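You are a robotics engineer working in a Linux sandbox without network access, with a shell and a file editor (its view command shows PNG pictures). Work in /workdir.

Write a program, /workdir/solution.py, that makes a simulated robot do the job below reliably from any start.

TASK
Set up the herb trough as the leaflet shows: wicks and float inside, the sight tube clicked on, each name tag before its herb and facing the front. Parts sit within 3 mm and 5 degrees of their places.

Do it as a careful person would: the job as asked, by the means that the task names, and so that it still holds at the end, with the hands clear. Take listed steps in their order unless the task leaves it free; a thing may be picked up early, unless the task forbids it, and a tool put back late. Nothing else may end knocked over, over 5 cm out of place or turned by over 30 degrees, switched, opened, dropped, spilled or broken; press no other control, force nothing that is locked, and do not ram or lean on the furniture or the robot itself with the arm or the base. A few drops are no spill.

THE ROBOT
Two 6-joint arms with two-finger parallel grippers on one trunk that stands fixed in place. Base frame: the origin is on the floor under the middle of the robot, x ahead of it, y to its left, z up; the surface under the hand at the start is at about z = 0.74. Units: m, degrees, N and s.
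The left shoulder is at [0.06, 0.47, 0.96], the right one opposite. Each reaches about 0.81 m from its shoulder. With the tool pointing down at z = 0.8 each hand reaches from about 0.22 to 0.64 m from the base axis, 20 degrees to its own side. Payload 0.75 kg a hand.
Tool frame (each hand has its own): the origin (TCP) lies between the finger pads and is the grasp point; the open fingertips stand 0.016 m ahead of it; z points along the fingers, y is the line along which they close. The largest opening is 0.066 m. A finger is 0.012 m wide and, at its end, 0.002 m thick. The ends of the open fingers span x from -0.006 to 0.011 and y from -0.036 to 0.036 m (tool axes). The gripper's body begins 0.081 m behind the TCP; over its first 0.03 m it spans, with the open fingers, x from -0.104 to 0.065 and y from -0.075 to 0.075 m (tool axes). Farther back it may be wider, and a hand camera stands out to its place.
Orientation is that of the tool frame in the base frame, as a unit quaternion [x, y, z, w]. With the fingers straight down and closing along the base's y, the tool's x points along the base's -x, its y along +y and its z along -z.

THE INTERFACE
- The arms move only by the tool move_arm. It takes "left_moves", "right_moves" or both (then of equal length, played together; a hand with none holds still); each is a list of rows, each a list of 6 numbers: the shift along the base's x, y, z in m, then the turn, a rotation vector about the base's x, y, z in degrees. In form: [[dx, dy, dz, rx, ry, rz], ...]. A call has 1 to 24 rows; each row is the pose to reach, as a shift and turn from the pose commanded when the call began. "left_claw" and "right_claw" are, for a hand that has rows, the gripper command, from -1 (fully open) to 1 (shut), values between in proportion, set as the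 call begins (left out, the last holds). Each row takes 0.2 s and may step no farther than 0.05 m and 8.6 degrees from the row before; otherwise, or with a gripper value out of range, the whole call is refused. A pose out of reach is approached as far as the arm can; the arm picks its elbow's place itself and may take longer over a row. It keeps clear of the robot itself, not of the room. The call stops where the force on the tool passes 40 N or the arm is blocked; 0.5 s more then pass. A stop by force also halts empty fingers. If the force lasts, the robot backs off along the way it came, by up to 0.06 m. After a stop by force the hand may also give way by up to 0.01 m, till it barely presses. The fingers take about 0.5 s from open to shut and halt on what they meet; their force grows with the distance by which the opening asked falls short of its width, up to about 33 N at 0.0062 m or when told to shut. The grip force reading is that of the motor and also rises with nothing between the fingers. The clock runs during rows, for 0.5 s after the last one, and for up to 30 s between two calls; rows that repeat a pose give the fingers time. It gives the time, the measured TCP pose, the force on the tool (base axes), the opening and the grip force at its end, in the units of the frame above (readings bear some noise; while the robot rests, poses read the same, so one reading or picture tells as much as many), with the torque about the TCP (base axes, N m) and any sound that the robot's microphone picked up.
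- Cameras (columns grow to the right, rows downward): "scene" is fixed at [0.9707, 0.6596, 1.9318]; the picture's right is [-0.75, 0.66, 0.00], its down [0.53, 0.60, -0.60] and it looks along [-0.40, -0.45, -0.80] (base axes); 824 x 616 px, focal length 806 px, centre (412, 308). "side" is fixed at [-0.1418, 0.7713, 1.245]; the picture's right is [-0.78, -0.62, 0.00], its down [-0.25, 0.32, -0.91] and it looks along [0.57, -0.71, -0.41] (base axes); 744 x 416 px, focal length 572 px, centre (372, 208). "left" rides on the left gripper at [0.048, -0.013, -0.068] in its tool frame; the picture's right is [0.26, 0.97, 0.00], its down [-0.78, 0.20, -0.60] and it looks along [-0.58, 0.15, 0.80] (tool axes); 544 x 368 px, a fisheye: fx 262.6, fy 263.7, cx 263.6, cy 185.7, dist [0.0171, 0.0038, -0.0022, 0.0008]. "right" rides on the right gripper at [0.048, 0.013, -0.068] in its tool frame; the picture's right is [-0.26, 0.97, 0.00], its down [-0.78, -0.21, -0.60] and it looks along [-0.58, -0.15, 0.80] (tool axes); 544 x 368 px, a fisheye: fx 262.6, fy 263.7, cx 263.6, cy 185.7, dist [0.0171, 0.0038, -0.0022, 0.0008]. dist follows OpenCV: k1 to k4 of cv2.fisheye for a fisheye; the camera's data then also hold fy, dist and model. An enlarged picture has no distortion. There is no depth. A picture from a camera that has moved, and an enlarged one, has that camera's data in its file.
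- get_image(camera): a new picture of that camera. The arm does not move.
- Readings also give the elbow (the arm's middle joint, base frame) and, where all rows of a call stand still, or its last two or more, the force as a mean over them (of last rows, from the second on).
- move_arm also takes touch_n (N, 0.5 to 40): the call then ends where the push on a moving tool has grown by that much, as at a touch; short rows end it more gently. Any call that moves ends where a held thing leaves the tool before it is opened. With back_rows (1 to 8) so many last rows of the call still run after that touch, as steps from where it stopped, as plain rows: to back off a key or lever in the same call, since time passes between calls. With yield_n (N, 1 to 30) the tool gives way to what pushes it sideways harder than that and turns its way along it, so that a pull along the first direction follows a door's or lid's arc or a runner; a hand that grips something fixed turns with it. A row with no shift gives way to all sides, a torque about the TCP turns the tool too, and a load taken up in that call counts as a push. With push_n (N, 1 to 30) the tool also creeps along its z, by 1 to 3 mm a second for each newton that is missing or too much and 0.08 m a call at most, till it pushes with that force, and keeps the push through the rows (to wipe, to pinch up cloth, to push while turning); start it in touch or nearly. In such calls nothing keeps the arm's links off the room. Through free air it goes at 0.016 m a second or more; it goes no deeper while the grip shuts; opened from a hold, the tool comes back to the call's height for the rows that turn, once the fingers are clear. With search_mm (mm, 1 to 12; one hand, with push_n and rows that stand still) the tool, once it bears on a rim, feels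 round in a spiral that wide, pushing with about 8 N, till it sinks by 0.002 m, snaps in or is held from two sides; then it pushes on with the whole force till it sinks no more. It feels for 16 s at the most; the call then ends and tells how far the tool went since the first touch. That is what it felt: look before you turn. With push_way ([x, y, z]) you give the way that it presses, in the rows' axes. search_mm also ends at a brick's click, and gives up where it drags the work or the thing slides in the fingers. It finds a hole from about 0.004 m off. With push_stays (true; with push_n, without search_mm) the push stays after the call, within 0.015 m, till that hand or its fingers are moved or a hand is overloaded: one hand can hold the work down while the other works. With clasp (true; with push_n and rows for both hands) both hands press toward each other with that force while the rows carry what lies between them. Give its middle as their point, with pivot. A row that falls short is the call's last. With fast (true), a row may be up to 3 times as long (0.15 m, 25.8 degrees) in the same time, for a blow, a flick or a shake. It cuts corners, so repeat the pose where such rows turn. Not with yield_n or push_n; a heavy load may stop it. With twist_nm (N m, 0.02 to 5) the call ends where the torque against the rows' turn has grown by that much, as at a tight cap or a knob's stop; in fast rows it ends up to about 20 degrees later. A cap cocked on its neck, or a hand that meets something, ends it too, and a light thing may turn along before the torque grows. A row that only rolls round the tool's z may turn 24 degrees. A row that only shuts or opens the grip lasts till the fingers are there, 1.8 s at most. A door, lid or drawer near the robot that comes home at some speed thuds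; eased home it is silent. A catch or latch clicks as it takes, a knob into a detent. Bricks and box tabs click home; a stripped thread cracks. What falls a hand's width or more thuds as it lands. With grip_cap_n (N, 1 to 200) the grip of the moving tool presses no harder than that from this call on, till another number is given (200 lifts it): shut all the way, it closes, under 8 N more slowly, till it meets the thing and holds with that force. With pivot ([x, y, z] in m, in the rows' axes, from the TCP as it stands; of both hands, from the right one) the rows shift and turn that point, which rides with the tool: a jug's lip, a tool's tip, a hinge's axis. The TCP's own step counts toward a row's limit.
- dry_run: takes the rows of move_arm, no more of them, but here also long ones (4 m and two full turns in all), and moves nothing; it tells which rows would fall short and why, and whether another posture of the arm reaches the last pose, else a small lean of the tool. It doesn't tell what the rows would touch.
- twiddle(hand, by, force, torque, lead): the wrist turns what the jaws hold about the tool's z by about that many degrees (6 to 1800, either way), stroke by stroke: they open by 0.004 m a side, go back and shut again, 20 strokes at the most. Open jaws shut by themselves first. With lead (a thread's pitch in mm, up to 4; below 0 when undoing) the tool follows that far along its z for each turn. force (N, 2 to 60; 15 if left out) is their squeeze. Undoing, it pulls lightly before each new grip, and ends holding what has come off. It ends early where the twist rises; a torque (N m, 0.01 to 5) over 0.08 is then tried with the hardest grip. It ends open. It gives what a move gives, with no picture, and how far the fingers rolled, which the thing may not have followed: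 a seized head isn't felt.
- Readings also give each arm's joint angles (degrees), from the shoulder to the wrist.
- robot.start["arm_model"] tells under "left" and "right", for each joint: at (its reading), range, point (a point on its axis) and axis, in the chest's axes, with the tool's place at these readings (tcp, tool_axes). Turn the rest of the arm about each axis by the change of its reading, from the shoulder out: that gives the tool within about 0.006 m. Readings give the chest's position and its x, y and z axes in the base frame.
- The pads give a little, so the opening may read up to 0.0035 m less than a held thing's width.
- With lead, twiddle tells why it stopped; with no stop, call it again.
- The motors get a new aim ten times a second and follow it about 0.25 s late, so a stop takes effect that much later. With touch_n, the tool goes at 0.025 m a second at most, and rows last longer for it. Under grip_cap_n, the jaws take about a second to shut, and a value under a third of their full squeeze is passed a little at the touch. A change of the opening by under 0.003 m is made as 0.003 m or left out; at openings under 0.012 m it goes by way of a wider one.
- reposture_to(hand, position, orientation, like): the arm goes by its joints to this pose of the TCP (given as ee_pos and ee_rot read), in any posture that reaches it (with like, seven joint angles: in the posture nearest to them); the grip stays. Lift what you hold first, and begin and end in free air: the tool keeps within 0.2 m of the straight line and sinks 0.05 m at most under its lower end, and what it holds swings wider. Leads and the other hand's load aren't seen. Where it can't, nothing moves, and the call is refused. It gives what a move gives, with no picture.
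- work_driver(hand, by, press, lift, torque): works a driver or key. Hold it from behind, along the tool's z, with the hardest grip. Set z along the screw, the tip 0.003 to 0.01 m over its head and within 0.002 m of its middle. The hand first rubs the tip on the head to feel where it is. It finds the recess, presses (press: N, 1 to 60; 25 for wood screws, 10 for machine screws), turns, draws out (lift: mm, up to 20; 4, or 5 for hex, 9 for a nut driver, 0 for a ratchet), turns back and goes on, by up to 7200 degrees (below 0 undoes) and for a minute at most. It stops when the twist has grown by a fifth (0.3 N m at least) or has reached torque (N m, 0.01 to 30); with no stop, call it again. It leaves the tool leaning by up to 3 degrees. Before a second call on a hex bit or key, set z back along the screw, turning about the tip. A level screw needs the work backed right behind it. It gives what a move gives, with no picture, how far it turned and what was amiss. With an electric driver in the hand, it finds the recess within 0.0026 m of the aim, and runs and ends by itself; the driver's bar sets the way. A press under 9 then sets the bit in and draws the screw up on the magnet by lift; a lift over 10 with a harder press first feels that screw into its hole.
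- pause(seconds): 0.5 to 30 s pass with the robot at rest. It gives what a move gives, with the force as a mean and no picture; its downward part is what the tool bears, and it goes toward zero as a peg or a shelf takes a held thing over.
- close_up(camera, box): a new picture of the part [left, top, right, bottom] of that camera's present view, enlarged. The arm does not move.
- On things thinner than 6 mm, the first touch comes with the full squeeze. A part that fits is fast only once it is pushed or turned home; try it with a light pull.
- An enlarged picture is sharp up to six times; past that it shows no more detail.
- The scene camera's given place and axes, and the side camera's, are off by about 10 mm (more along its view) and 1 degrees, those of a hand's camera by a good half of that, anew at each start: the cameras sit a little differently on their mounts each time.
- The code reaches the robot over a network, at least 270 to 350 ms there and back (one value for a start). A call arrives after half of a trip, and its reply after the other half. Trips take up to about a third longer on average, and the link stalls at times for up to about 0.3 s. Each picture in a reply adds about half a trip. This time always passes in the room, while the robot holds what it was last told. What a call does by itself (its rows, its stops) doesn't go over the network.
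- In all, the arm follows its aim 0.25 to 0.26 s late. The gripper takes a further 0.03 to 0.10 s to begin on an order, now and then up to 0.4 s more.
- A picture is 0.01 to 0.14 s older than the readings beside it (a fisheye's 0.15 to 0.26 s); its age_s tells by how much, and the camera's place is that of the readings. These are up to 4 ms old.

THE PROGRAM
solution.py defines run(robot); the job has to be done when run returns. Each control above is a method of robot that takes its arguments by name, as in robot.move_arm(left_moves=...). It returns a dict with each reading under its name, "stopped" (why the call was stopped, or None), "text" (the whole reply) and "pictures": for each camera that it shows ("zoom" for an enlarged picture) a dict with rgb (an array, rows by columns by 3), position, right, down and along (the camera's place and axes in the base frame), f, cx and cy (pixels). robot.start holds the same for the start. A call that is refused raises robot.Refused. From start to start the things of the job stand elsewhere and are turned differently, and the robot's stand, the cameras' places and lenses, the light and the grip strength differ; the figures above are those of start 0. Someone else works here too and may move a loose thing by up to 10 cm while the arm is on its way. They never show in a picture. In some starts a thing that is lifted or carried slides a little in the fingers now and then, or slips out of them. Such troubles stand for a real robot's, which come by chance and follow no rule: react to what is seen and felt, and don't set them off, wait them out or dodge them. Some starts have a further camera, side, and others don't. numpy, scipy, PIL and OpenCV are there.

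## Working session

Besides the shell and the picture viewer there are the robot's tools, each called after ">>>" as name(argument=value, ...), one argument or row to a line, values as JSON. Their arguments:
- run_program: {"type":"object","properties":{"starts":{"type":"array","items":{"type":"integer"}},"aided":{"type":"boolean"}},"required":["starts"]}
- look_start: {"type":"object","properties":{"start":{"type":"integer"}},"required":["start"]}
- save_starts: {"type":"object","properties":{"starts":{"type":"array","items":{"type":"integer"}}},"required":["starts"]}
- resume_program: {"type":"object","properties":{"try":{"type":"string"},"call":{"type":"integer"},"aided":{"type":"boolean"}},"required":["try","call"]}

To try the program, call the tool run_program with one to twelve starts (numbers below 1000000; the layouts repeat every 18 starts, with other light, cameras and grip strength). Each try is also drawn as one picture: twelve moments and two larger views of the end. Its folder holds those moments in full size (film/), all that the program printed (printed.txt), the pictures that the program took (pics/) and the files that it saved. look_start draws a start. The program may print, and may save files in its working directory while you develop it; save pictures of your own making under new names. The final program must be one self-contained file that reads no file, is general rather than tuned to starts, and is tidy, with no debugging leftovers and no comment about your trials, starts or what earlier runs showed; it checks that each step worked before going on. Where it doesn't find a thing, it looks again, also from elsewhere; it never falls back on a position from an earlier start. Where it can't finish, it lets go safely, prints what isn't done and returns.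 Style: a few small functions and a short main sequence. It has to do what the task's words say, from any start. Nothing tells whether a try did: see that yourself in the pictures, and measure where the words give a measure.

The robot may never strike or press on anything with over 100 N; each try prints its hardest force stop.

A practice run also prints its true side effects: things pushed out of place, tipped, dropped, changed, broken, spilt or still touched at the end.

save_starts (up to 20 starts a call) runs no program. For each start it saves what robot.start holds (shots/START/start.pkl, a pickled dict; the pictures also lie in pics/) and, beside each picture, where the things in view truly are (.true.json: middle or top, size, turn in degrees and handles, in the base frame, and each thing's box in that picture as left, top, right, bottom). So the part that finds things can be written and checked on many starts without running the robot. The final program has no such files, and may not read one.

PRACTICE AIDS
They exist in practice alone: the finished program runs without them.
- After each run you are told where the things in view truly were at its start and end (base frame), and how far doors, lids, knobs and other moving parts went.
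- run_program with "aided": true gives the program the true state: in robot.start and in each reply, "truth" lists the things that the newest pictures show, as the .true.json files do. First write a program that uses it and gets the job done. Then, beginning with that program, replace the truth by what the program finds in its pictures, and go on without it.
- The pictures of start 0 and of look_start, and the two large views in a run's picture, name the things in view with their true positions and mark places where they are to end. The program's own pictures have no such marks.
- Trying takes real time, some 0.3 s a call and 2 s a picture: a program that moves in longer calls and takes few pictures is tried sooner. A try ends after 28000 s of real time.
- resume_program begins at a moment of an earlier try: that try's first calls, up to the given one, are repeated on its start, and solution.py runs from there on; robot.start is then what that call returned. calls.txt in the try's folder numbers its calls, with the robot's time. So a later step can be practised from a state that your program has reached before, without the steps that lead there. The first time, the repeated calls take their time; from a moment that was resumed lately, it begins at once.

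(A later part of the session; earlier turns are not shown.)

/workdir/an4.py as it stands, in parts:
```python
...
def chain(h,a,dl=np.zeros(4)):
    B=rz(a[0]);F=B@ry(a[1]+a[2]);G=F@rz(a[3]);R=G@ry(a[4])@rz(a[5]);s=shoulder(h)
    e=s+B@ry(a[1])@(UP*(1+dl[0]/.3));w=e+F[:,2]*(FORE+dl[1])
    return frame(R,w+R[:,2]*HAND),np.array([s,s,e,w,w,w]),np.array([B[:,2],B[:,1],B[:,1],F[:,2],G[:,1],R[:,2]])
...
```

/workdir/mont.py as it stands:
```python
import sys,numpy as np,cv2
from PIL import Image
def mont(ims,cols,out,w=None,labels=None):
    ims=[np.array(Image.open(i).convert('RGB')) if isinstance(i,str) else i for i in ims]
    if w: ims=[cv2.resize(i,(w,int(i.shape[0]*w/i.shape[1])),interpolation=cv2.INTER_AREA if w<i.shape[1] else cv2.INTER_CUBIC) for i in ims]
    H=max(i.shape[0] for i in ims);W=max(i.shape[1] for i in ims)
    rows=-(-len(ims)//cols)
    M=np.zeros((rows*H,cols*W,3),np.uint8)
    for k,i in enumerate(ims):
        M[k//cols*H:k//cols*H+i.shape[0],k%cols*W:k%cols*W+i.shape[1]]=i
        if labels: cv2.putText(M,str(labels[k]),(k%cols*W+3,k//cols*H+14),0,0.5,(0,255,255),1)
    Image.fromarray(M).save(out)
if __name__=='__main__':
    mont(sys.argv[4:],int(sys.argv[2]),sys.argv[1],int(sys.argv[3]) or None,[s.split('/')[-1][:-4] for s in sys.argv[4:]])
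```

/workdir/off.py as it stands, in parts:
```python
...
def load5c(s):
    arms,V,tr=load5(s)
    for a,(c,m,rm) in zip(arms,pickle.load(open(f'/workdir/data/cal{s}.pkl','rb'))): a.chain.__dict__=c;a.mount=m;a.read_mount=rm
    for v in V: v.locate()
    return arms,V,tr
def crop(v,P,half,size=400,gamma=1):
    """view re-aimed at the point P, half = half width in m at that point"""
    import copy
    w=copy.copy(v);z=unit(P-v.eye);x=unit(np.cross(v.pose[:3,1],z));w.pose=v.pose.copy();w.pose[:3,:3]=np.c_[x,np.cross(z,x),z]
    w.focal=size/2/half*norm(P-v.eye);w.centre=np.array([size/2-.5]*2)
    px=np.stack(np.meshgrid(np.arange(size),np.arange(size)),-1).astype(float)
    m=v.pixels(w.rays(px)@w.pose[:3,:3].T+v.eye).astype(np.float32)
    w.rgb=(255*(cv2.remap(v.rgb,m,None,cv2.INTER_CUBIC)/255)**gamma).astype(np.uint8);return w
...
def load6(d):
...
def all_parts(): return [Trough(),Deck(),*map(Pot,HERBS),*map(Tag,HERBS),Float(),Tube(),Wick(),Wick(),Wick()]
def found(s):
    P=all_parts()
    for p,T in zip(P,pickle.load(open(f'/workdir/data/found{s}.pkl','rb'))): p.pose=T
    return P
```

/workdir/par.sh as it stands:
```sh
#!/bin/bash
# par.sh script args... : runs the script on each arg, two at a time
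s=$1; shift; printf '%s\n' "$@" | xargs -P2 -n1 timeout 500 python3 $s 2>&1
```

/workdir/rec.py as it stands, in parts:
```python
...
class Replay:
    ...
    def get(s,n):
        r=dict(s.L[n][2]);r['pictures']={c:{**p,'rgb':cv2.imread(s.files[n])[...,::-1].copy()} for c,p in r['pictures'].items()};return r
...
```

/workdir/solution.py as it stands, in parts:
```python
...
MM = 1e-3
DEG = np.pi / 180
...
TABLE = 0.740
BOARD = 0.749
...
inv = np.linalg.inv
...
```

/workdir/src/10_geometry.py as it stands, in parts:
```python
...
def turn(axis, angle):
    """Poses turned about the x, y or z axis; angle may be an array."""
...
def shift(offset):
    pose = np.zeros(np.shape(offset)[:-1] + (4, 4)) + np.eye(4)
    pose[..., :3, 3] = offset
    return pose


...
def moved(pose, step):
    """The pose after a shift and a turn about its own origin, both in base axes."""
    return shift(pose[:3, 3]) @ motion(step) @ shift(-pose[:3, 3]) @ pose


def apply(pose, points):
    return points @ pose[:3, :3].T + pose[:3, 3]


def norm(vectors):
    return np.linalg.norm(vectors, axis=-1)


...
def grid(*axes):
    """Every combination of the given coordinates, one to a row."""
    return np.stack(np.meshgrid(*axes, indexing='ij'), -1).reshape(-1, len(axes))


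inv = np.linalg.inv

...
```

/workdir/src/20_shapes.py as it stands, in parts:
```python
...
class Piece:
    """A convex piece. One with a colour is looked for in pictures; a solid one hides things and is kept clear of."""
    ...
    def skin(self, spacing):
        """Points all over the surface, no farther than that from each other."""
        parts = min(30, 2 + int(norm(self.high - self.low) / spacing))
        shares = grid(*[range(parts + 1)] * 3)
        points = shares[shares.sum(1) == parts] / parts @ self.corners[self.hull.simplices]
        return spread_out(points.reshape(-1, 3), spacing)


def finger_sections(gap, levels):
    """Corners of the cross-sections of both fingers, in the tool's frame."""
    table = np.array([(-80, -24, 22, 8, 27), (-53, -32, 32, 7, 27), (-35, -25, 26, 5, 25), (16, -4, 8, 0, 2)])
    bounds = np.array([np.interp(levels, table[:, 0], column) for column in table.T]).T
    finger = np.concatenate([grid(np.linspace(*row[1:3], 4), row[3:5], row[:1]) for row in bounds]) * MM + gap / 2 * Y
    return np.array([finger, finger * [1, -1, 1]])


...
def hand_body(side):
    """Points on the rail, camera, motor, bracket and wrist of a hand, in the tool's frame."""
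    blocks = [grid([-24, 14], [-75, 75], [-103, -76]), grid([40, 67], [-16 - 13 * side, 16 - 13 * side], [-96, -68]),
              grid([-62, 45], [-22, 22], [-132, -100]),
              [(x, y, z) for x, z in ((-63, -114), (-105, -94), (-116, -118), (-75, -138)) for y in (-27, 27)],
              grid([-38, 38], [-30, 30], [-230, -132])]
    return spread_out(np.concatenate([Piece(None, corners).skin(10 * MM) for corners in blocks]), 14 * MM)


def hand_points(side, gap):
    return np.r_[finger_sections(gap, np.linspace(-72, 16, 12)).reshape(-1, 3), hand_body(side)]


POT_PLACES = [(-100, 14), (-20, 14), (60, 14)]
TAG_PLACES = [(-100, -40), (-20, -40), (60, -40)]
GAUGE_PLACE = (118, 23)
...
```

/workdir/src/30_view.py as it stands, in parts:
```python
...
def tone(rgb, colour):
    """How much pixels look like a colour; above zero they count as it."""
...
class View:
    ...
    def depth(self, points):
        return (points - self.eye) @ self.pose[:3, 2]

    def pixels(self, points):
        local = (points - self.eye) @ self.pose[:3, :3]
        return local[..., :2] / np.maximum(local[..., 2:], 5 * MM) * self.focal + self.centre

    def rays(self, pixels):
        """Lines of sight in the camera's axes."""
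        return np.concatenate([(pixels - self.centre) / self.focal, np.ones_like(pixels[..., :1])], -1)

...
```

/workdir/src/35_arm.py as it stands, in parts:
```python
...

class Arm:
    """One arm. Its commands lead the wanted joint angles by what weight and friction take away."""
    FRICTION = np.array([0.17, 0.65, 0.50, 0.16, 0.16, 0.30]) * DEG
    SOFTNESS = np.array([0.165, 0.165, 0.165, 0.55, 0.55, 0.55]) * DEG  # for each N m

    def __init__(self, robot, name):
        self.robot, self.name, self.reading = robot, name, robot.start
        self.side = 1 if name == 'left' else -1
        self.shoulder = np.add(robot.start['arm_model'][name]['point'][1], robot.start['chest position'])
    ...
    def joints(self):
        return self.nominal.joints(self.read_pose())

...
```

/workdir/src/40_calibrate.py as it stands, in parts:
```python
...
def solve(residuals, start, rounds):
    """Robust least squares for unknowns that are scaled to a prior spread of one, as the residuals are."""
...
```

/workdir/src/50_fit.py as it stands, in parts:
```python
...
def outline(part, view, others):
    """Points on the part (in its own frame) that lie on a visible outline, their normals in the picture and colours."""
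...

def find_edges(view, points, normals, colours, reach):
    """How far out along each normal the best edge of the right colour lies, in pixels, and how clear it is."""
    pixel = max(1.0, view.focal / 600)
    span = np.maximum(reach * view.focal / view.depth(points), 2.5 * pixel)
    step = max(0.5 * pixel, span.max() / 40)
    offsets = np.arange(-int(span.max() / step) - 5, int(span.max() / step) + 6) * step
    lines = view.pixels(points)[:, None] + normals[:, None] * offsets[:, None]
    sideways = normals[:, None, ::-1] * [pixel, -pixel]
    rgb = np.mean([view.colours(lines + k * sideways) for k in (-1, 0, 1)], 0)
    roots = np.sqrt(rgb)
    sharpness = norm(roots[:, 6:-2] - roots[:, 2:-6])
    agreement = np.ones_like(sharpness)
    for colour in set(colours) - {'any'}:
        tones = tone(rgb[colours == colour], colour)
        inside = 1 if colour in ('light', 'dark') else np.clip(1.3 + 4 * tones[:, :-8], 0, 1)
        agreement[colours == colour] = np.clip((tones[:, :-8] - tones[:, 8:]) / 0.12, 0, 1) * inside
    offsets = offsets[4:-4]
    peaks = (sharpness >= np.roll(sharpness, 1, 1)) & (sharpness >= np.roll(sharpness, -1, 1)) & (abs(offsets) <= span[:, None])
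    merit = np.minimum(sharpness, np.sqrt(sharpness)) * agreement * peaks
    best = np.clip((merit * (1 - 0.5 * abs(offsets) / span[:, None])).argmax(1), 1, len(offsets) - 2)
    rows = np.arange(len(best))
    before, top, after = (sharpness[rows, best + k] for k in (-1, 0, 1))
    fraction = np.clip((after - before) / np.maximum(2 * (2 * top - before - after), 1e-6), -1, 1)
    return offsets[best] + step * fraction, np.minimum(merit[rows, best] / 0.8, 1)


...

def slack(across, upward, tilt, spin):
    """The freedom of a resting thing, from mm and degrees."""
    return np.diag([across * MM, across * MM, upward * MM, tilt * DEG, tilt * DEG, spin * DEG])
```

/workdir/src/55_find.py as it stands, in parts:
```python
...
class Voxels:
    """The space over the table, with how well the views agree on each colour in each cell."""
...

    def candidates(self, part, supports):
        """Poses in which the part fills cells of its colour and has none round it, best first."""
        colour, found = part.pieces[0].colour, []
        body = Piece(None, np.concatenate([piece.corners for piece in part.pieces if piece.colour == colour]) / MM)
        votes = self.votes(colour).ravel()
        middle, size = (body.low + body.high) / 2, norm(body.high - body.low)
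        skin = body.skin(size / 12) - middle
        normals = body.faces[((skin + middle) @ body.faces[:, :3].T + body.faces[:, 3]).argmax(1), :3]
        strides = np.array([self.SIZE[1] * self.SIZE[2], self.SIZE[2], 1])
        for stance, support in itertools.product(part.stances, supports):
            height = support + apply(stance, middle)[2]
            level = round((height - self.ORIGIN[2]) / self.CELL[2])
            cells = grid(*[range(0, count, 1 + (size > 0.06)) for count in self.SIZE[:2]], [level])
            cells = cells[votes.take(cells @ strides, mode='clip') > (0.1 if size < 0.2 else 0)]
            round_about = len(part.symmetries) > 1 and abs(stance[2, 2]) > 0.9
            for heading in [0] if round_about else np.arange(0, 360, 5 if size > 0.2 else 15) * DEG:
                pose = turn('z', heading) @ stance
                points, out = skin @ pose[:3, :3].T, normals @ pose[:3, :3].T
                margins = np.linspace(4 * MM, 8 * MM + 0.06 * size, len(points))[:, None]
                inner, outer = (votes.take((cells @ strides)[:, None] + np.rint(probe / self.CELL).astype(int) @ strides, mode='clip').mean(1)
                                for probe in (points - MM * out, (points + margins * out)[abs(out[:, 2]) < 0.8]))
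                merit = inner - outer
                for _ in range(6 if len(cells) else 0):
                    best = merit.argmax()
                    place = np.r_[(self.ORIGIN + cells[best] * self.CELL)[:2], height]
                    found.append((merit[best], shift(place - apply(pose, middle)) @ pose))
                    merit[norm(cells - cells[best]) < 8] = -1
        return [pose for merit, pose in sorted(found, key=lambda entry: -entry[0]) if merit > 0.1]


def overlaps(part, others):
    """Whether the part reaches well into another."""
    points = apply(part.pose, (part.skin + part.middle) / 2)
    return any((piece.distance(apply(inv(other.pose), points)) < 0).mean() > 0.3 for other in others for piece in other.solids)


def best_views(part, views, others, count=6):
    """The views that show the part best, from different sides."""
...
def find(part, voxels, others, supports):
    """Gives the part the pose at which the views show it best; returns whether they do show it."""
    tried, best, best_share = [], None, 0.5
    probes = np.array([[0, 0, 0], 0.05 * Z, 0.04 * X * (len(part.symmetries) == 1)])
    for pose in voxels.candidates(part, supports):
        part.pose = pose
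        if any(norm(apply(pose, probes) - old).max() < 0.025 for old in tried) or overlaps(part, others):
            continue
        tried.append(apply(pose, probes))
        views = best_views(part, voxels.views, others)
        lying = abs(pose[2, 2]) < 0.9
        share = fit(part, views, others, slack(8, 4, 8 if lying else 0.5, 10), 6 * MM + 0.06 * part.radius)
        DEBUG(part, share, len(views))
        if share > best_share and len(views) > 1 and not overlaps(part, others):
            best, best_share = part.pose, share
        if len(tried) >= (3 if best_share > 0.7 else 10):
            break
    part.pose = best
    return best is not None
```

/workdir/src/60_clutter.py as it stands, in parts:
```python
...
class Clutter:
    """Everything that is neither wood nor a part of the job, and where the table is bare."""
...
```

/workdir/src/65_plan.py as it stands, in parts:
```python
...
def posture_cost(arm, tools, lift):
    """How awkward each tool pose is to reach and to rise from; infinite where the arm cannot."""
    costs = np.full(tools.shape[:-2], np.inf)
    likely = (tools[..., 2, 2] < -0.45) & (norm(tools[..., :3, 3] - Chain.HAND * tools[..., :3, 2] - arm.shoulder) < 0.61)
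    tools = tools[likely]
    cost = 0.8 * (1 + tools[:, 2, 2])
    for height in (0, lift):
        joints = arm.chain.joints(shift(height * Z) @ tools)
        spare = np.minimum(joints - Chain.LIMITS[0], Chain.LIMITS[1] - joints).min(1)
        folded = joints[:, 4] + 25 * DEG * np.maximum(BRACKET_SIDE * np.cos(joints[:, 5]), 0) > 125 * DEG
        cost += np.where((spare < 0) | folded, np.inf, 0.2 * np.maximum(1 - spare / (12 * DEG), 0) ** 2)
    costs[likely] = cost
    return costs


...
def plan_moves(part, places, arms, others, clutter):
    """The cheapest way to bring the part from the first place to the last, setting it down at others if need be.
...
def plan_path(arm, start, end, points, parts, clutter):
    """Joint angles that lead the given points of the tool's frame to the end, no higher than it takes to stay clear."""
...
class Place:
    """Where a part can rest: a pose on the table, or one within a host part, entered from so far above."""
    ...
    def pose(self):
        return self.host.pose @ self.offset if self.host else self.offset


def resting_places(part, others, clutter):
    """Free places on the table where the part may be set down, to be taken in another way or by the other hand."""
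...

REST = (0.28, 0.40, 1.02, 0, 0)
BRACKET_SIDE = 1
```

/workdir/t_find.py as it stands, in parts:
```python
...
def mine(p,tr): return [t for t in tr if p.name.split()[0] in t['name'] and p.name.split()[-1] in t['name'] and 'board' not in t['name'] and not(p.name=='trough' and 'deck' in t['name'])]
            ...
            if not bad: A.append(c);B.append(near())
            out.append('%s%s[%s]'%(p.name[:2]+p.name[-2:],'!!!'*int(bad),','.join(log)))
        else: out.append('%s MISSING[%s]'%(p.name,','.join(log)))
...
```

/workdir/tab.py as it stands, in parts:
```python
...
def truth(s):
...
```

```bash
cd /workdir && python3 - <<'E'
s=open('src/20_shapes.py').read()
s=s.replace("np.linspace(*row[1:3], 4)","np.linspace(*row[1:3], 5)").replace("skin(10 * MM) for corners in blocks]), 14 * MM)","skin(6 * MM) for corners in blocks]), 10 * MM)")
open('src/20_shapes.py','w').write(s)
s=open('src/65_plan.py').read()
s=s.replace("np.maximum(BRACKET_SIDE * np.cos(joints[:, 5]), 0) > 125","np.maximum(-np.cos(joints[:, 5]), 0) > 127").replace("\n\nREST = (0.28, 0.40, 1.02, 0, 0)\nBRACKET_SIDE = 1\n","")
open('src/65_plan.py','w').write(s)
s=open('src/35_arm.py').read()
s=s.replace("class Arm:",'''REST = (0.28, 0.40, 1.02, 0, 0)
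SURVEY = [(0.27, 0.42, 1.02, 20, -12), (0.40, 0.40, 1.02, 55, 3), (0.55, 0.42, 1.01, 20, 0), (0.44, 0.34, 0.96, -30, -15),
          (0.57, 0.28, 1.00, -20, 8), (0.40, 0.22, 0.96, 25, 15), (0.27, 0.22, 1.02, -40, -15), (0.27, 0.04, 1.00, -15, -8),
          (0.38, 0.02, 0.95, -95, 20), (0.44, 0.06, 1.00, 0, 15), (0.55, 0.06, 0.97, -45, 28), (0.55, 0.13, 1.00, -80, 27),
          (0.52, 0.26, 0.95, 50, 35), (0.52, 0.36, 0.94, -10, 37)]


class Arm:''')
open('src/35_arm.py','w').write(s)
E
cat > t_plan.py <<'E'
from off import *
from tab import truth
def goals(P):
    tr,dk=P[:2];at=lambda p,z:shift(np.r_[p,z]*MM)
    G=[(P[10+k],Place(at(POT_PLACES[k],5),tr,.011,.08)) for k in (1,0,2)]+[(P[8],Place(at(GAUGE_PLACE,5),tr,.011,.08)),(dk,Place(at((0,0),60),tr,.034,.05)),(P[9],Place(at(GAUGE_PLACE,15),dk,.019,.04))]
    return G+[(P[2+k],Place(at(POT_PLACES[k],-21),dk,.036,.05)) for k in (1,0,2)]+[(P[5+k],Place(at(TAG_PLACES[k],2),dk,.013,.03)) for k in (0,1,2)]
class NoClutter:
    bare_spots=grid(np.arange(.24,.5,.006),np.arange(-.17,.08,.006),[TABLE])
    def distance(s,p): return np.ones(len(p))
def from_truth(s):
    P=all_parts();tr=truth(s);from t_find import mine;used=[]
    for p in P:
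        t=[t for t in mine(p,tr) if t not in used][0];used.append(t);R=turn('z',t['yaw']*DEG)
        if t.get('tilt',0)>45: R=R@turn('x',-np.pi/2)
        p.pose=shift(np.array(t['centre'])-apply(R,p.middle))@R
    return P
if __name__=='__main__':
  for s in map(int,sys.argv[1:]):
    if os.path.exists(f'data/found{s}.pkl') and os.path.exists(f'runs/006_start{s}'):
        arms,V,_=load6(f'runs/006_start{s}');P=found(s)
        for p,q in zip(P,from_truth(s)):
            if p.pose is None: p.pose=q.pose
        cl=Clutter(Voxels(V),P)
    else: R=Replay('runs/006_start0');arms=[Arm(R,n) for n in('left','right')];P=from_truth(s);cl=NoClutter()
    t=time.time();out=[];G=goals(P)
    for p,g in G:
        O=[o for o in P if o is not p];c,m=plan_moves(p,[Place(p.pose),g],arms,O,cl)
        if c>2.6:
            S=[Place(h.offset@turn('z',a),h.host) for o,h in G if isinstance(o,Tag) and o is not p and norm(o.pose[:3,3]-h.pose[:3,3])>.01 for a in(0,np.pi)] if isinstance(p,Tag) else [] if p.name=='deck' else resting_places(p,O,cl)
            c,m=plan_moves(p,[Place(p.pose),*S,g],arms,O,cl)
        d='';cur=Place(p.pose)
        for arm,grip,pl,s0,s1 in m:
            A,B=cur.pose@s0@grip.tool,pl.pose@s1@grip.tool;d+=arm.name[0].upper()+'%d'%round(np.arcsin(-B[2,0])/DEG)
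            try: plan_path(arm,arm.chain.joints(shift(cur.lift*Z)@A),arm.chain.joints(shift(pl.lift*Z)@B),np.r_[hand_points(arm.side,grip.width),apply(inv(grip.tool),p.skin)],O,cl)
            except Failed: d+='!path'
            cur=pl
        out.append('%s %.1f%s'%(p.name[:2]+p.name[-1:],c,d));p.pose=g.pose
    print(s,'t%.0f'%(time.time()-t),' | '.join(out))
E
./par.sh t_find.py 0 1 2 3 4 5 6 7 8 | sed -E 's/ [a-z]{4}\[[^]]*\]//g'; ./par.sh t_plan.py $(seq 0 17)
```

```text
0 t 13 raw 3 res 1.2 deck MISSING[9,5,5,5,3,4,3,2,2,2] wick!!![62,57,56,50,57,65,60,60,23,41]
1 t 14 raw 7 res 1.1
2 t 13 raw 5 res 1.1 baag!!![44,43,54,37,43,50,31,46,0,45]
3 t 14 raw 5 res 1.3
4 t 13 raw 11 res 1.4 deck MISSING[18*,33*,15,7,23*,13,11,8,11,5]
5 t 16 raw 6 res 1.4 baag!!![51,32,28,34,51,47,34,45,35,54]
7 t 14 raw 14 res 1.5
6 t 13 raw 7 res 0.8 deck MISSING[14,11,15,14,14,14,15,15,15,13] wick!!![59,60,74] wick!!![59,60,56,56,42,39,76,43,68,33]
8 t 15 raw 7 res 0.9 wick!!![60,60,65,58,61,67,56,57,43,45]
0 t5 wik 1.2L16 | wik 1.1L15 | wik inf | flt 2.0L56 | dek 1.6L-40 | sie 1.8L51 | cht 1.1R25 | bat 2.0R0L1 | sat 1.0R-9 | bag 4.5R-50 | chg 3.1R-15 | sag 2.2R54
1 t7 wik 1.1L16 | wik 1.0L-1 | wik 3.0L60R1 | flt 1.6L46 | dek 1.3L-31 | sie 1.5L46 | cht 1.0R10 | bat 2.1R-56 | sat 1.0R0 | bag 6.0R-6L-6 | chg 3.0R-6 | sag 2.4R-49
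3 t4 wik 1.0L-11 | wik 1.0L0 | wik 1.4L26 | flt 1.5L41 | dek 1.2L25 | sie 1.4L41 | cht 1.0L-11 | bat 2.0R0L1 | sat 1.0R-1 | bag 4.0R-45 | chg 3.0R-5 | sag 2.3R-49
4 t4 wik 1.6L30 | wik 1.2L-20 | wik 1.0R0 | flt 2.0L0R0 | dek 1.9L-30 | sie 2.0L10R0 | cht 1.1R-15 | bat 1.9R-55 | sat 1.0R0 | bag 6.3R-5R-30 | chg 3.0R-5 | sag 2.2R55
5 t10 wik 1.5L25 | wik 1.2L15 | wik 1.8R-35 | flt 2.1L0R-15 | dek 1.9L-25 | sie 2.1L10R-15 | cht 1.2L25 | bat inf | sat 2.7R-30R-40 | bag inf | chg 3.5R-25 | sag 2.0R55
2 t32 wik 1.4L26 | wik 4.2L0L55L15 | wik 1.1R15 | flt 2.0L-5R-4 | dek 1.8L-20 | sie 2.1L15R-4 | cht 1.2R25 | bat 2.0R0L11 | sat 1.1R-14 | bag inf | chg 3.1R-20 | sag 2.0R54
6 t7 wik inf | wik 1.1L15 | wik inf | flt 2.0L0R1 | dek 1.8L-20 | sie 2.0L-5R1 | cht 1.1R20 | bat 2.2R-15L-6 | sat 1.0R-5 | bag 4.2R-45 | chg 3.0R-10 | sag 2.1R54
7 t7 wik 1.1R15 | wik 1.2L15 | wik 1.0R-5 | flt 2.0L0R0 | dek 1.9L-25 | sie 2.0L-5R0 | cht 2.5R-15R45 | bat 2.0R-55 | sat 1.0R0 | bag 3.4R-30 | chg 3.0R-5 | sag 2.4R50
9 t4 wik 1.8L30 | wik 1.2L-20 | wik 2.6L25R-20 | flt 2.1L0R15 | dek 1.9L-25 | sie 2.1L15R-15 | cht 1.4R40 | bat 2.1R0L15 | sat 1.3R-30 | bag 7.5R-50L-20 | chg 3.8R-45 | sag 2.0R55
8 t5 wik 1.0R-6 | wik 1.1L-1 | wik inf | flt 2.5R54 | dek 1.8L-16 | sie 1.9L56 | cht 1.0R-5 | bat 1.3R-20 | sat 1.0R0 | bag 3.1R-21 | chg 3.0R-6 | sag 2.2R55
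10 t5 wik inf | wik 1.1L0 | wik 1.1R-20 | flt 2.2L50 | dek 1.5L-40 | sie 1.8L50 | cht 1.1R25 | bat 2.0R0L-5 | sat 1.0R-10 | bag 5.8R55L-45 | chg 3.1R-15 | sag 2.3R-50
11 t4 wik 2.0L35 | wik 1.3L-20 | wik 1.0R10 | flt 2.0L0R0 | dek 2.0L-30 | sie 2.0L10R0 | cht 1.0R-10 | bat 1.9R-25 | sat 1.0R0 | bag 3.4R-25 | chg 3.0R5 | sag 2.2R55
12 t5 wik 2.0L35 | wik 1.5L-15 | wik 1.1R15 | flt 2.0L0R-5 | dek 1.9L-30 | sie 2.0L10R-5 | cht inf | bat 2.1R10L20 | sat 1.1R-15 | bag 6.1R55L55 | chg 3.6R-45 | sag 2.0R55
13 t4 wik 1.8L30 | wik 1.2L-20 | wik 2.3R-40 | flt 2.0L0R-10 | dek 1.9L-30 | sie 2.1L10R-10 | cht 1.2R30 | bat 2.1R0L15 | sat 1.1R20 | bag 6.4R-25L-25 | chg 3.3R-25 | sag 2.0R55
14 t5 wik inf | wik 1.3R20 | wik inf | flt 1.7R50 | dek 3.0L-40 | sie 2.0L10R0 | cht 1.0R-10 | bat 1.5R-45 | sat 1.0R0 | bag 3.1R10 | chg 3.0R5 | sag 2.2R55
15 t5 wik 1.0L-10 | wik 2.8L-30 | wik 1.4L25 | flt 1.5L40 | dek 1.2L-25 | sie 1.4L40 | cht 1.1R20 | bat 2.0R0L0 | sat 1.0R0 | bag 3.8R-45 | chg 3.0R-5 | sag 2.3R-50
16 t5 wik 1.4R25 | wik 2.0L-30 | wik 2.1L0R15 | flt 2.0L0R-5 | dek 2.2L-40 | sie 2.1L20R-5 | cht 1.2R25 | bat 2.5R0L-45 | sat 1.1R-15 | bag 6.6R-25L-40 | chg 3.2R-20 | sag 2.0R55
17 t5 wik 1.6R30 | wik inf | wik 1.1R15 | flt 2.0L0R-5 | dek 1.9L-25 | sie 2.0L-5R-5 | cht 1.2R30 | bat 2.1R0L-20 | sat 1.5R-40 | bag 5.8R55L-45 | chg 3.6R-45 | sag 2.0R55
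```

```bash
cd /workdir && python3 - <<'E'
s=open('src/55_find.py').read()
a=s.index('    def candidates');b=s.index('def overlaps')
s=s[:a]+'''    def candidates(self, part, supports):
        """Poses in which the part fills cells of its colour and has none round it, best first."""
        colour, found = part.pieces[0].colour, []
        body = Piece(None, np.concatenate([piece.corners for piece in part.pieces if piece.colour == colour]) / MM)
        middle, size = (body.low + body.high) / 2, norm(body.high - body.low)
        margin = 8 * MM + 0.06 * size
        shares = np.arange(1, 500)[:, None] * [0.8192, 0.6710, 0.5497] % 1 - 0.5
        inside = middle + shares * (body.high - body.low - 3 * MM)
        around = middle + shares * (body.high - body.low + 2 * margin)
        inside = inside[body.distance(inside) < -MM][:70]
        around = around[abs(body.distance(around) - margin / 2 - 2 * MM) < margin / 2]
        votes = self.votes(colour).ravel()
        strides = np.array([self.SIZE[1] * self.SIZE[2], self.SIZE[2], 1])
        for stance, support in itertools.product(part.stances, supports):
            height = support + apply(stance, middle)[2]
            level = round((height - self.ORIGIN[2]) / self.CELL[2])
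            cells = grid(*[range(0, count, 1 + (size > 0.06)) for count in self.SIZE[:2]], [level])
            cells = cells[votes.take(cells @ strides, mode='clip') >= (0.2 if size < 0.06 else 0.02 if size < 0.2 else 0)]
            round_about = len(part.symmetries) > 1 and abs(stance[2, 2]) > 0.9
            for heading in [0] if round_about else np.arange(0, 360, 5 if size > 0.2 else 15) * DEG:
                pose = turn('z', heading) @ stance
                inner, outer = ((probes - middle) @ pose[:3, :3].T for probes in (inside, around))
                outer = outer[abs(outer[:, 2]) < inner[:, 2].max() + 2 * MM][:70]
                inner, outer = (sum(votes.take(cells @ strides + offset, mode='clip') for offset in offsets) / len(offsets)
                                for offsets in (np.rint(probes / self.CELL).astype(int) @ strides for probes in (inner, outer)))
                merit = inner - (1 + 0.7 * outer) * outer
                for _ in range(6 if len(cells) else 0):
                    best = merit.argmax()
                    place = np.r_[(self.ORIGIN + cells[best] * self.CELL)[:2], height]
                    found.append((merit[best], shift(place - apply(pose, middle)) @ pose))
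                    merit[norm(cells - cells[best]) < 8] = -1
        return [pose for merit, pose in sorted(found, key=lambda entry: -entry[0]) if merit > -0.3]


'''+s[b:]
s=s.replace("(3 if best_share > 0.7 else 10)","(3 if best_share > 0.8 else 25)")
s=s.replace("np.arange(1, 500)","np.arange(1, 3000)").replace("            round_about =","            index = cells @ strides\n            round_about =").replace("votes.take(cells @ strides + offset","votes.take(index + offset")
open('src/55_find.py','w').write(s)
s=open('t_find.py').read()
s=s.replace("out.append('%s%s[%s]'%(p.name[:2]+p.name[-2:],'!!!'*int(bad),','.join(log)))","k=np.argmax([int(l.strip('*')) for l in log]);out.append('%s%s:%d:%s/%d'%(p.name[:2]+p.name[-1:],'!!!'*int(bad),k,log[k].strip('*'),max([0]+[int(l) for l in log if '*' not in l])))")
open('t_find.py','w').write(s)
E
./par.sh t_find.py 0 1 2 3 4 5 6 7 8 10 16 17
```

```text
1 t 14 raw 7 res 1.1 trh:0:86/30 dek:0:96/31 bat:4:88/39 cht:3:94/37 sat:2:96/38 bag:0:98/46 chg:3:96/47 sag:0:96/41 float MISSING[19,29,19,32,12,27,17,12,9,16,11,10,19,30,9,25,10,40,28,20,18,9,7,11,15] sie:0:87/31 wik:2:95/0 wik:2:94/0 wik:0:89/55
0 t 15 raw 3 res 1.3 trough MISSING[39*,39*,23,32,14,14,13,31,36,13,32*,16,31*,24,26,19,13,11,19,18,15,17,30,17,17] dek:0:98/0 bat:0:91/34 cht:0:86/30 sat:0:95/40 bag:1:98/58 chg:0:95/37 sag:0:91/39 flt:4:87/36 sie:0:89/25 wik:1:90/0 wik:0:89/59 wik!!!:16:68/68
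2 t 16 raw 5 res 0.8 trough MISSING[37*,31*,29,27,11,23*,27,24,15,15,22,14,18,15,16,13,28,11,15,16,11,10,15,13,14] dek:0:97/20 bat:0:90/26 cht:0:84/28 sat:1:89/36 bag!!!:4:62/62 chg:0:90/35 sage tag MISSING[47,42,47,13,46,7,39,40,12,3,40,41,43,29,39,35,2,34,47,0,31,85*,42,44,1] flt:18:84/33 sie:1:92/30 wik:0:98/0 wik:2:98/0 wik:1:98/0
3 t 15 raw 5 res 0.9 trh!!!:7:58/58 dek:0:97/0 bat:6:85/35 chives pot MISSING[34,19,29,25,31,39,24,25,27,31,35,28,27,2,34,27,20,31,22,30,28,15,27,22,19] sat:1:97/36 bag:0:98/41 chg:0:94/44 sag:0:96/35 flt:6:97/40 sie:0:88/26 wik:2:92/0 wik:0:86/35 wik:0:83/51
4 t 14 raw 11 res 0.8 trh!!!:9:63/63 dek:0:96/17 bat:1:92/29 cht:0:89/36 sat:0:96/38 bag:0:98/52 chg:1:95/48 sag:1:92/47 flt:0:85/29 sie:0:90/29 wik:0:97/0 wik:1:94/52 wik:0:90/52
5 t 17 raw 6 res 1.2 trough MISSING[26*,30,40*,13,19,12,26,32,30,17,12,21,21,26,12,17,25*,24,20,15,28,10,15,12,15] dek:0:97/0 basil pot MISSING[22,21,33,24,32,27,19,16,13,12,7,7,11,8,21,17,11,37,6,11,18,18,34,8,22] cht:2:95/35 sat:0:96/48 bag:3:97/57 chg:1:98/39 sag:1:93/46 float MISSING[14,13,12,24,21,26,7,34,20,33,8,26,25,28,23,29,21,17,6,8,9,7,2,10,13] sie:0:84/41 wik:7:95/59 wik:13:91/65 wik:2:77/70
6 t 14 raw 7 res 0.8 trh:6:93/31 dek:0:99/14 basil pot MISSING[42,30,24,33,16,21,19,26,25,6,9,16,8,9,34,36,17,25,21,12,29,12,8,16,15] cht:0:93/43 sat:1:93/20 bag:2:98/36 chg:0:96/40 sag:1:90/41 flt:8:94/36 sie:0:88/27 wik:0:93/61 wik:12:80/61 wik!!!:16:66/66
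7 t 15 raw 14 res 7.6 trh:1:51/37 dek:0:98/12 bat:0:84/35 cht:0:84/64 sat:1:93/44 bag:7:98/42 chg:0:97/34 sag:0:94/30 float MISSING[31,34,24,31,19,13,34,10,22,11,13,15,17,23,8,14,25,8,19,12,15,18,22,13,8] sie:0:91/33 wik:0:96/0 wik:0:95/0 wik:0:81/65
8 t 14 raw 7 res 1.1 trh:2:92/32 dek:0:97/11 bat:0:91/33 cht:0:94/39 sat:3:94/46 bag:0:98/30 chg:0:92/56 sag:1:96/20 flt:7:95/40 sie:0:90/43 wik:0:92/0 wik:0:87/59 wik:0:87/59
10 t 17 raw 5 res 1.4 trough MISSING[11,14,33*,31,14,25,11,14,13,24,15,16,12,18,35,13,16,11,13,14,9,16,16,13,15] dek:0:97/24 bat:8:73/39 cht:2:86/53 sat:1:97/33 bag:6:96/29 chg:0:86/51 sag:1:96/44 flt:12:81/38 sie:0:88/39 wik:0:94/0 wik:0:94/47 wik!!!:24:56/56
16 t 17 raw 6 res 5.6 trough MISSING[15,12,15,12,11,14,18,15,12,39*,11,14,16,11,14,15,19,13,10,9,12,11,10,16,14] dek:0:97/15 bat:0:75/31 cht:6:92/56 sat:0:74/43 bag!!!:7:56/56 chg:4:91/53 sag:0:94/87 flt:7:95/41 sie:1:88/34 wik:0:96/0 wik:0:90/0 wik:0:84/40
17 t 16 raw 5 res 1.2 trh:1:82/14 dek:0:92/13 bat:0:88/33 cht:2:78/45 sat!!!:1:95/95 basil tag MISSING[50,25,26,43,44,50,25,24,57,46,28,53,26,30,28,26,27,27,27,34,43,20,26,29,20] chg:0:97/37 sag:1:83/2 flt:20:98/37 sie:1:92/32 wik:1:94/0 wik:0:93/0 wik:0:86/34
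```

```bash
cd /workdir && python3 - <<'E'
s=open('src/55_find.py').read()
a=s.index('        margin = 8');b=s.index('        strides =')
s=s[:a]+'''        margin = 6 * MM + 0.06 * size
        probes = middle + scatter(6000, 3) * ((body.high - body.low) / 2 + margin)
        distances = body.distance(probes)
        inside, around = probes[abs(distances + 2 * MM) < 1.2 * MM][:70], probes[(distances > 3 * MM) & (distances < margin)]
        votes, width = self.votes(colour), int(1.6 * np.median(body.high - body.low) / self.CELL[0]) + 4
        votes = (votes - 0.7 * ndimage.grey_opening(votes, (width, width, 1))).ravel()
'''+s[b:]
s=s.replace("inner - (1 + 0.7 * outer) * outer","inner - 0.8 * outer").replace("if merit > -0.3","if merit > 0.1")
s=s.replace("((probes - middle) @ pose[:3, :3].T for probes in (inside, around))","((points - middle) @ pose[:3, :3].T for points in (inside, around))").replace("np.rint(probes / self.CELL).astype(int) @ strides for probes in","np.rint(points / self.CELL).astype(int) @ strides for points in")
s=s.replace("""        share = fit(part, views, others, slack(8, 4, 8 if lying else 0.5, 10), 6 * MM + 0.06 * part.radius)
""","""        share = seek(part, views, others, slack(9 + 60 * part.radius, 0, 0, 20 - 90 * part.radius))
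        if share > 0.3:
            share = fit(part, views, others, slack(5, 4, 8 if lying else 0.5, 6))
""")
open('src/55_find.py','w').write(s)
s=open('src/10_geometry.py').read()
s=s.replace("inv = np.linalg.inv",'''def scatter(count, dimensions):
    """Points spread evenly between -1 and 1, the first one in the middle."""
    return (np.arange(count)[:, None] * np.sqrt([2, 3, 5, 7, 11, 13][:dimensions]) + 0.5) % 1 * 2 - 1


inv = np.linalg.inv''')
open('src/10_geometry.py','w').write(s)
s=open('src/50_fit.py').read()
a=s.index('def find_edges');b=s.index('def slack')
s=s[:a]+'''def edge_profiles(view, points, normals, colours, reach):
    """Along each normal: offsets in pixels, how sharply the picture changes there, and how like the part's edge that is."""
    pixel = max(1.0, view.focal / 600)
    span = np.maximum(reach * view.focal / view.depth(points), 2.5 * pixel)[:, None]
    step = max(0.5 * pixel, span.max() / 50)
    offsets = np.arange(-int(span.max() / step) - 5, int(span.max() / step) + 6) * step
    lines = view.pixels(points)[:, None] + normals[:, None] * offsets[:, None]
    sideways = normals[:, None, ::-1] * [pixel, -pixel]
    rgb = np.mean([view.colours(lines + k * sideways) for k in (-1, 0, 1)], 0, np.float32)
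    roots = np.sqrt(rgb)
    sharpness = norm(roots[:, 6:-2] - roots[:, 2:-6])
    agreement = np.ones_like(sharpness)
    for colour in set(colours) - {'any'}:
        tones = tone(rgb[colours == colour], colour)
        inside = 1 if colour in ('light', 'dark') else np.clip(1.3 + 4 * tones[:, :-8], 0, 1)
        agreement[colours == colour] = np.clip((tones[:, :-8] - tones[:, 8:]) / 0.12, 0, 1) * inside
    offsets = offsets[4:-4]
    peaks = (sharpness >= np.roll(sharpness, 1, 1)) & (sharpness >= np.roll(sharpness, -1, 1)) & (abs(offsets) <= span)
    return offsets, sharpness, np.minimum(sharpness, np.sqrt(sharpness)) * agreement * peaks


def edge_slopes(part, view, points, normals):
    """How far a step of the part moves each outline point outward, and the size of a pixel there."""
    outward = np.c_[normals, -(normals * view.rays(view.pixels(points))[:, :2]).sum(1)] @ view.pose[:3, :3].T
    return np.c_[outward, np.cross(points - part.pose[:3, 3], outward)], view.depth(points) / view.focal


def seek(part, views, others, freedom):
    """Moves the part to where, within that freedom, most of its outline has an edge nearby; returns that share.

    Each row of freedom is a step (shift and turn) by which the pose may well be off.
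    """
    freedom = freedom[freedom.any(1)]
    steps = scatter(2000, len(freedom)) @ freedom
    total, count = np.zeros(len(steps)), 5
    for view in views:
        points, normals, colours = (entry[::1 + len(views) // 3] for entry in outline(part, view, others))
        if len(points):
            points = apply(part.pose, points)
            slopes, pixel = edge_slopes(part, view, points, normals)
            outward = steps @ slopes.T
            offsets, _, merit = edge_profiles(view, points, normals, colours, abs(outward).max())
            merit = cv2.blur(cv2.dilate(np.minimum(merit, 1), np.ones((1, 5))), (7, 1))
            columns = np.rint((outward / pixel - offsets[0]) / (offsets[1] - offsets[0])).astype(int)
            total += merit[np.arange(len(points)), np.clip(columns, 0, len(offsets) - 1)].sum(1)
            count += len(points)
    part.pose = moved(part.pose, steps[total.argmax()])
    return total.max() / count


def fit(part, views, others, freedom, reach=4 * MM):
    """Moves the part exactly onto the nearest edges in the views; returns the share of its outline that is confirmed."""
    start, x = part.pose, np.zeros(len(freedom))
    for stage, reach in enumerate(np.geomspace(reach, 1.2 * MM, 4)):
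        if stage % 2 == 0:
            outlines = [(view, *outline(part, view, others)) for view in views]
        rows = [nearest_edges(part, *entry, reach) for entry in outlines if len(entry[1])]
        if not rows:
            return 0.0
        slopes, misses, clarity, blur = map(np.concatenate, zip(*rows))
        slopes, change = slopes @ freedom.T, 0 * x
        for scale in (1, 0.5, 0.25, 0.25):
            weights = clarity ** 2 / (1 + ((misses - slopes @ change) / (scale * reach + blur)) ** 2) ** 2
            weighted = slopes.T * weights / (2 * blur + 0.1 * reach) ** 2
            change = np.linalg.solve(weighted @ slopes + np.eye(len(x)), weighted @ misses - x)
        x = x + change
        part.pose = moved(start, x @ freedom)
    return ((abs(misses - slopes @ change) < 2.5 * blur) & (clarity > 0.4)).sum() / (len(misses) + 5)


def nearest_edges(part, view, points, normals, colours, reach):
    """For each outline point: how a step moves it outward, how far out its edge lies, how clear and how blurred."""
    points = apply(part.pose, points)
    offsets, sharpness, merit = edge_profiles(view, points, normals, colours, reach)
    best = np.clip((merit * (1 - 0.5 * abs(offsets) / offsets[-1])).argmax(1), 1, len(offsets) - 2)
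    rows = np.arange(len(best))
    before, top, after = (sharpness[rows, best + k] for k in (-1, 0, 1))
    fraction = np.clip((after - before) / np.maximum(2 * (2 * top - before - after), 1e-6), -1, 1)
    slopes, pixel = edge_slopes(part, view, points, normals)
    misses = (offsets[best] + (offsets[1] - offsets[0]) * fraction) * pixel
    return slopes, misses, np.minimum(merit[rows, best] / 0.8, 1), 0.2 * MM + 0.4 * pixel


'''+s[b:]
open('src/50_fit.py','w').write(s)
E
./par.sh t_find.py 0 1 2 3 4 5 6 7 8 10 16 17
```

```text
1 t 11 raw 7 res 1.1 trh:1:86/0 dek:1:96/0 bat:0:89/39 cht:0:92/31 sat:0:95/45 bag:0:98/46 chg:0:97/46 sag:0:94/28 flt:3:90/27 sie:0:88/28 wik:2:97/0 wik:2:93/0 wik:0:90/56
0 t 11 raw 3 res 1.3 trh:1:90/0 dek:1:97/24 bat:0:89/37 cht:0:86/42 sat:0:95/38 bag:0:98/51 chg:1:92/35 sag:0:91/28 flt:0:93/38 sie:0:88/26 wik:0:90/58 wik:0:87/58 wik!!!:4:65/65
2 t 12 raw 5 res 1.3 trh:0:84/0 dek:1:97/19 bat:0:83/32 cht:0:86/28 sat:1:88/45 bag:3:98/63 chg:0:96/24 sag:0:92/39 flt:8:91/57 sie:0:92/22 wik:0:98/0 wik:0:97/0 wik:1:97/0
3 t 12 raw 5 res 1.4 trh:0:90/28 dek:1:97/29 bat:9:82/44 cht:0:95/41 sat:0:96/38 bag:0:98/54 chg:0:97/40 sag:1:96/43 flt:0:96/41 sie:0:88/27 wik:1:94/0 wik:0:91/54 wik:0:91/54
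4 t 12 raw 11 res 1.4 trh:0:90/0 dek:1:96/28 bat:8:90/40 cht:0:88/34 sat:0:96/35 bag:0:98/44 chg:0:95/47 sag:1:92/43 flt:0:91/25 sie:0:92/27 wik:0:97/0 wik:0:94/68 wik:0:89/69
5 t 14 raw 6 res 1.5 trh:0:91/0 dek:1:96/26 bat:0:83/44 cht:0:94/32 sat:0:94/42 bag:0:97/46 chg:1:98/34 sag:1:93/42 flt:1:95/34 sie:0:88/43 wik:0:94/25 wik:1:90/25 wik:1:89/25
6 t 12 raw 7 res 1.0 trh:1:92/0 dek:1:99/27 bat!!!:9:53/53 cht:0:91/43 sat:0:94/29 bag:0:98/42 chg:1:96/46 sag:0:90/41 flt:0:95/27 sie:0:88/25 wik:0:91/60 wik:5:82/60 wik!!!:20:72/72
7 t 12 raw 14 res 1.3 trh:0:91/44 dek:1:98/0 bat:0:80/42 cht:0:85/53 sat:0:93/29 bag:0:98/58 chg:0:97/25 sag:0:93/38 flt:2:92/37 sie:0:91/32 wik:0:96/0 wik:0:95/61 wik:0:77/63
8 t 13 raw 7 res 1.1 trh:0:92/0 dek:1:97/28 bat:1:90/38 cht:0:93/36 sat:2:93/41 bag:0:98/48 chg:0:92/45 sag:0:95/23 flt:1:94/40 sie:0:91/44 wik:0:89/0 wik:1:87/60 wik:0:86/60
10 t 14 raw 5 res 1.3 trh:1:84/0 dek:0:97/27 bat:6:80/40 cht:0:85/41 sat:0:96/24 bag!!!:22:59/59 chg:1:93/51 sag:0:95/22 flt:0:87/43 sie:0:90/33 wik:0:94/37 wik:0:97/47 wik!!!:5:54/54
16 t 14 raw 8 res 4.1 trh:1:80/0 dek:1:96/29 bat:0:68/30 cht:2:96/61 sat:1:91/40 bag:14:96/56 chg:5:96/52 sag:0:93/85 flt:1:96/27 sie:0:92/40 wik:0:96/0 wik:0:89/59 wik:0:83/59
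17 t 14 raw 4 res 2.0 trh:1:84/0 dek:1:92/18 bat:1:80/31 cht:0:76/47 sat:1:95/94 bag:14:98/46 chg:0:97/23 sag:3:84/46 flt:1:97/32 sie:0:92/23 wik:1:95/36 wik:0:93/36 wik:5:85/50
```

```bash
cd /workdir && cat > t_miss.py <<'E'
from off import *
from t_plan import from_truth
ims=[];lab=[]
for s in map(int,sys.argv[1:]):
    arms,V,_=load6(f'runs/006_start{s}') if s<9 else load5c(s);V=[v for v in V if v.focal<400];F=[p for p in found(s) if p.pose is not None];vox=Voxels(V)
    for q in from_truth(s):
        c=apply(q.pose,q.middle)
        if min(norm(apply(p.pose,p.middle)-c) for p in F)<.02: continue
        B=best_views(q,V,[],4)
        for v in B: w=crop(v,c,q.radius*1.8,150);ims+=[w.rgb,np.dstack([(tone(w.rgb,'white')>0)*255,(tone(w.rgb,'wood')>0)*120,0*w.rgb[...,0]]).astype(np.uint8)];lab+=[s,'']
        for k in range(4-len(B)): ims+=[np.zeros((150,150,3),np.uint8)]*2;lab+=['','']
        i=((c-vox.ORIGIN)/vox.CELL).round().astype(int);m=np.pad(vox.votes('white')[:,:,min(i[2],5)],25)[i[0]:i[0]+50,i[1]:i[1]+50];ims.append(cv2.resize(np.dstack([m*255]*3).astype(np.uint8),(150,150)));lab.append('')
        C=vox.candidates(q,[TABLE,BOARD]);r=[k for k,T in enumerate(C) if norm(apply(T,q.middle)-c)<.015 and T[2,2]>.9];print(s,q.name,c,r[:3],len(C),seek(q,B,[],slack(10,0,0,10)),fit(q,B,[],slack(5,4,.5,6)))
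mont(ims,9,'v/a.png',None,lab)
E
python3 t_miss.py 0 6 10
```

```text
0 wick [0.56 0.18 0.77] [] 300 0.4344039529857069 0.5803108808290155
6 basil pot [ 0.61 -0.17  0.8 ] [250, 296] 300 0.5206962085905529 0.7248062015503876
6 wick [0.61 0.07 0.76] [29] 300 0.4422228501574828 0.772020725388601
10 basil tag [ 0.55 -0.28  0.77] [35, 53, 163] 864 0.6399376771160376 0.9473684210526315
10 wick [0.58 0.05 0.76] [] 300 0.19034978186730112 0.3005181347150259
```

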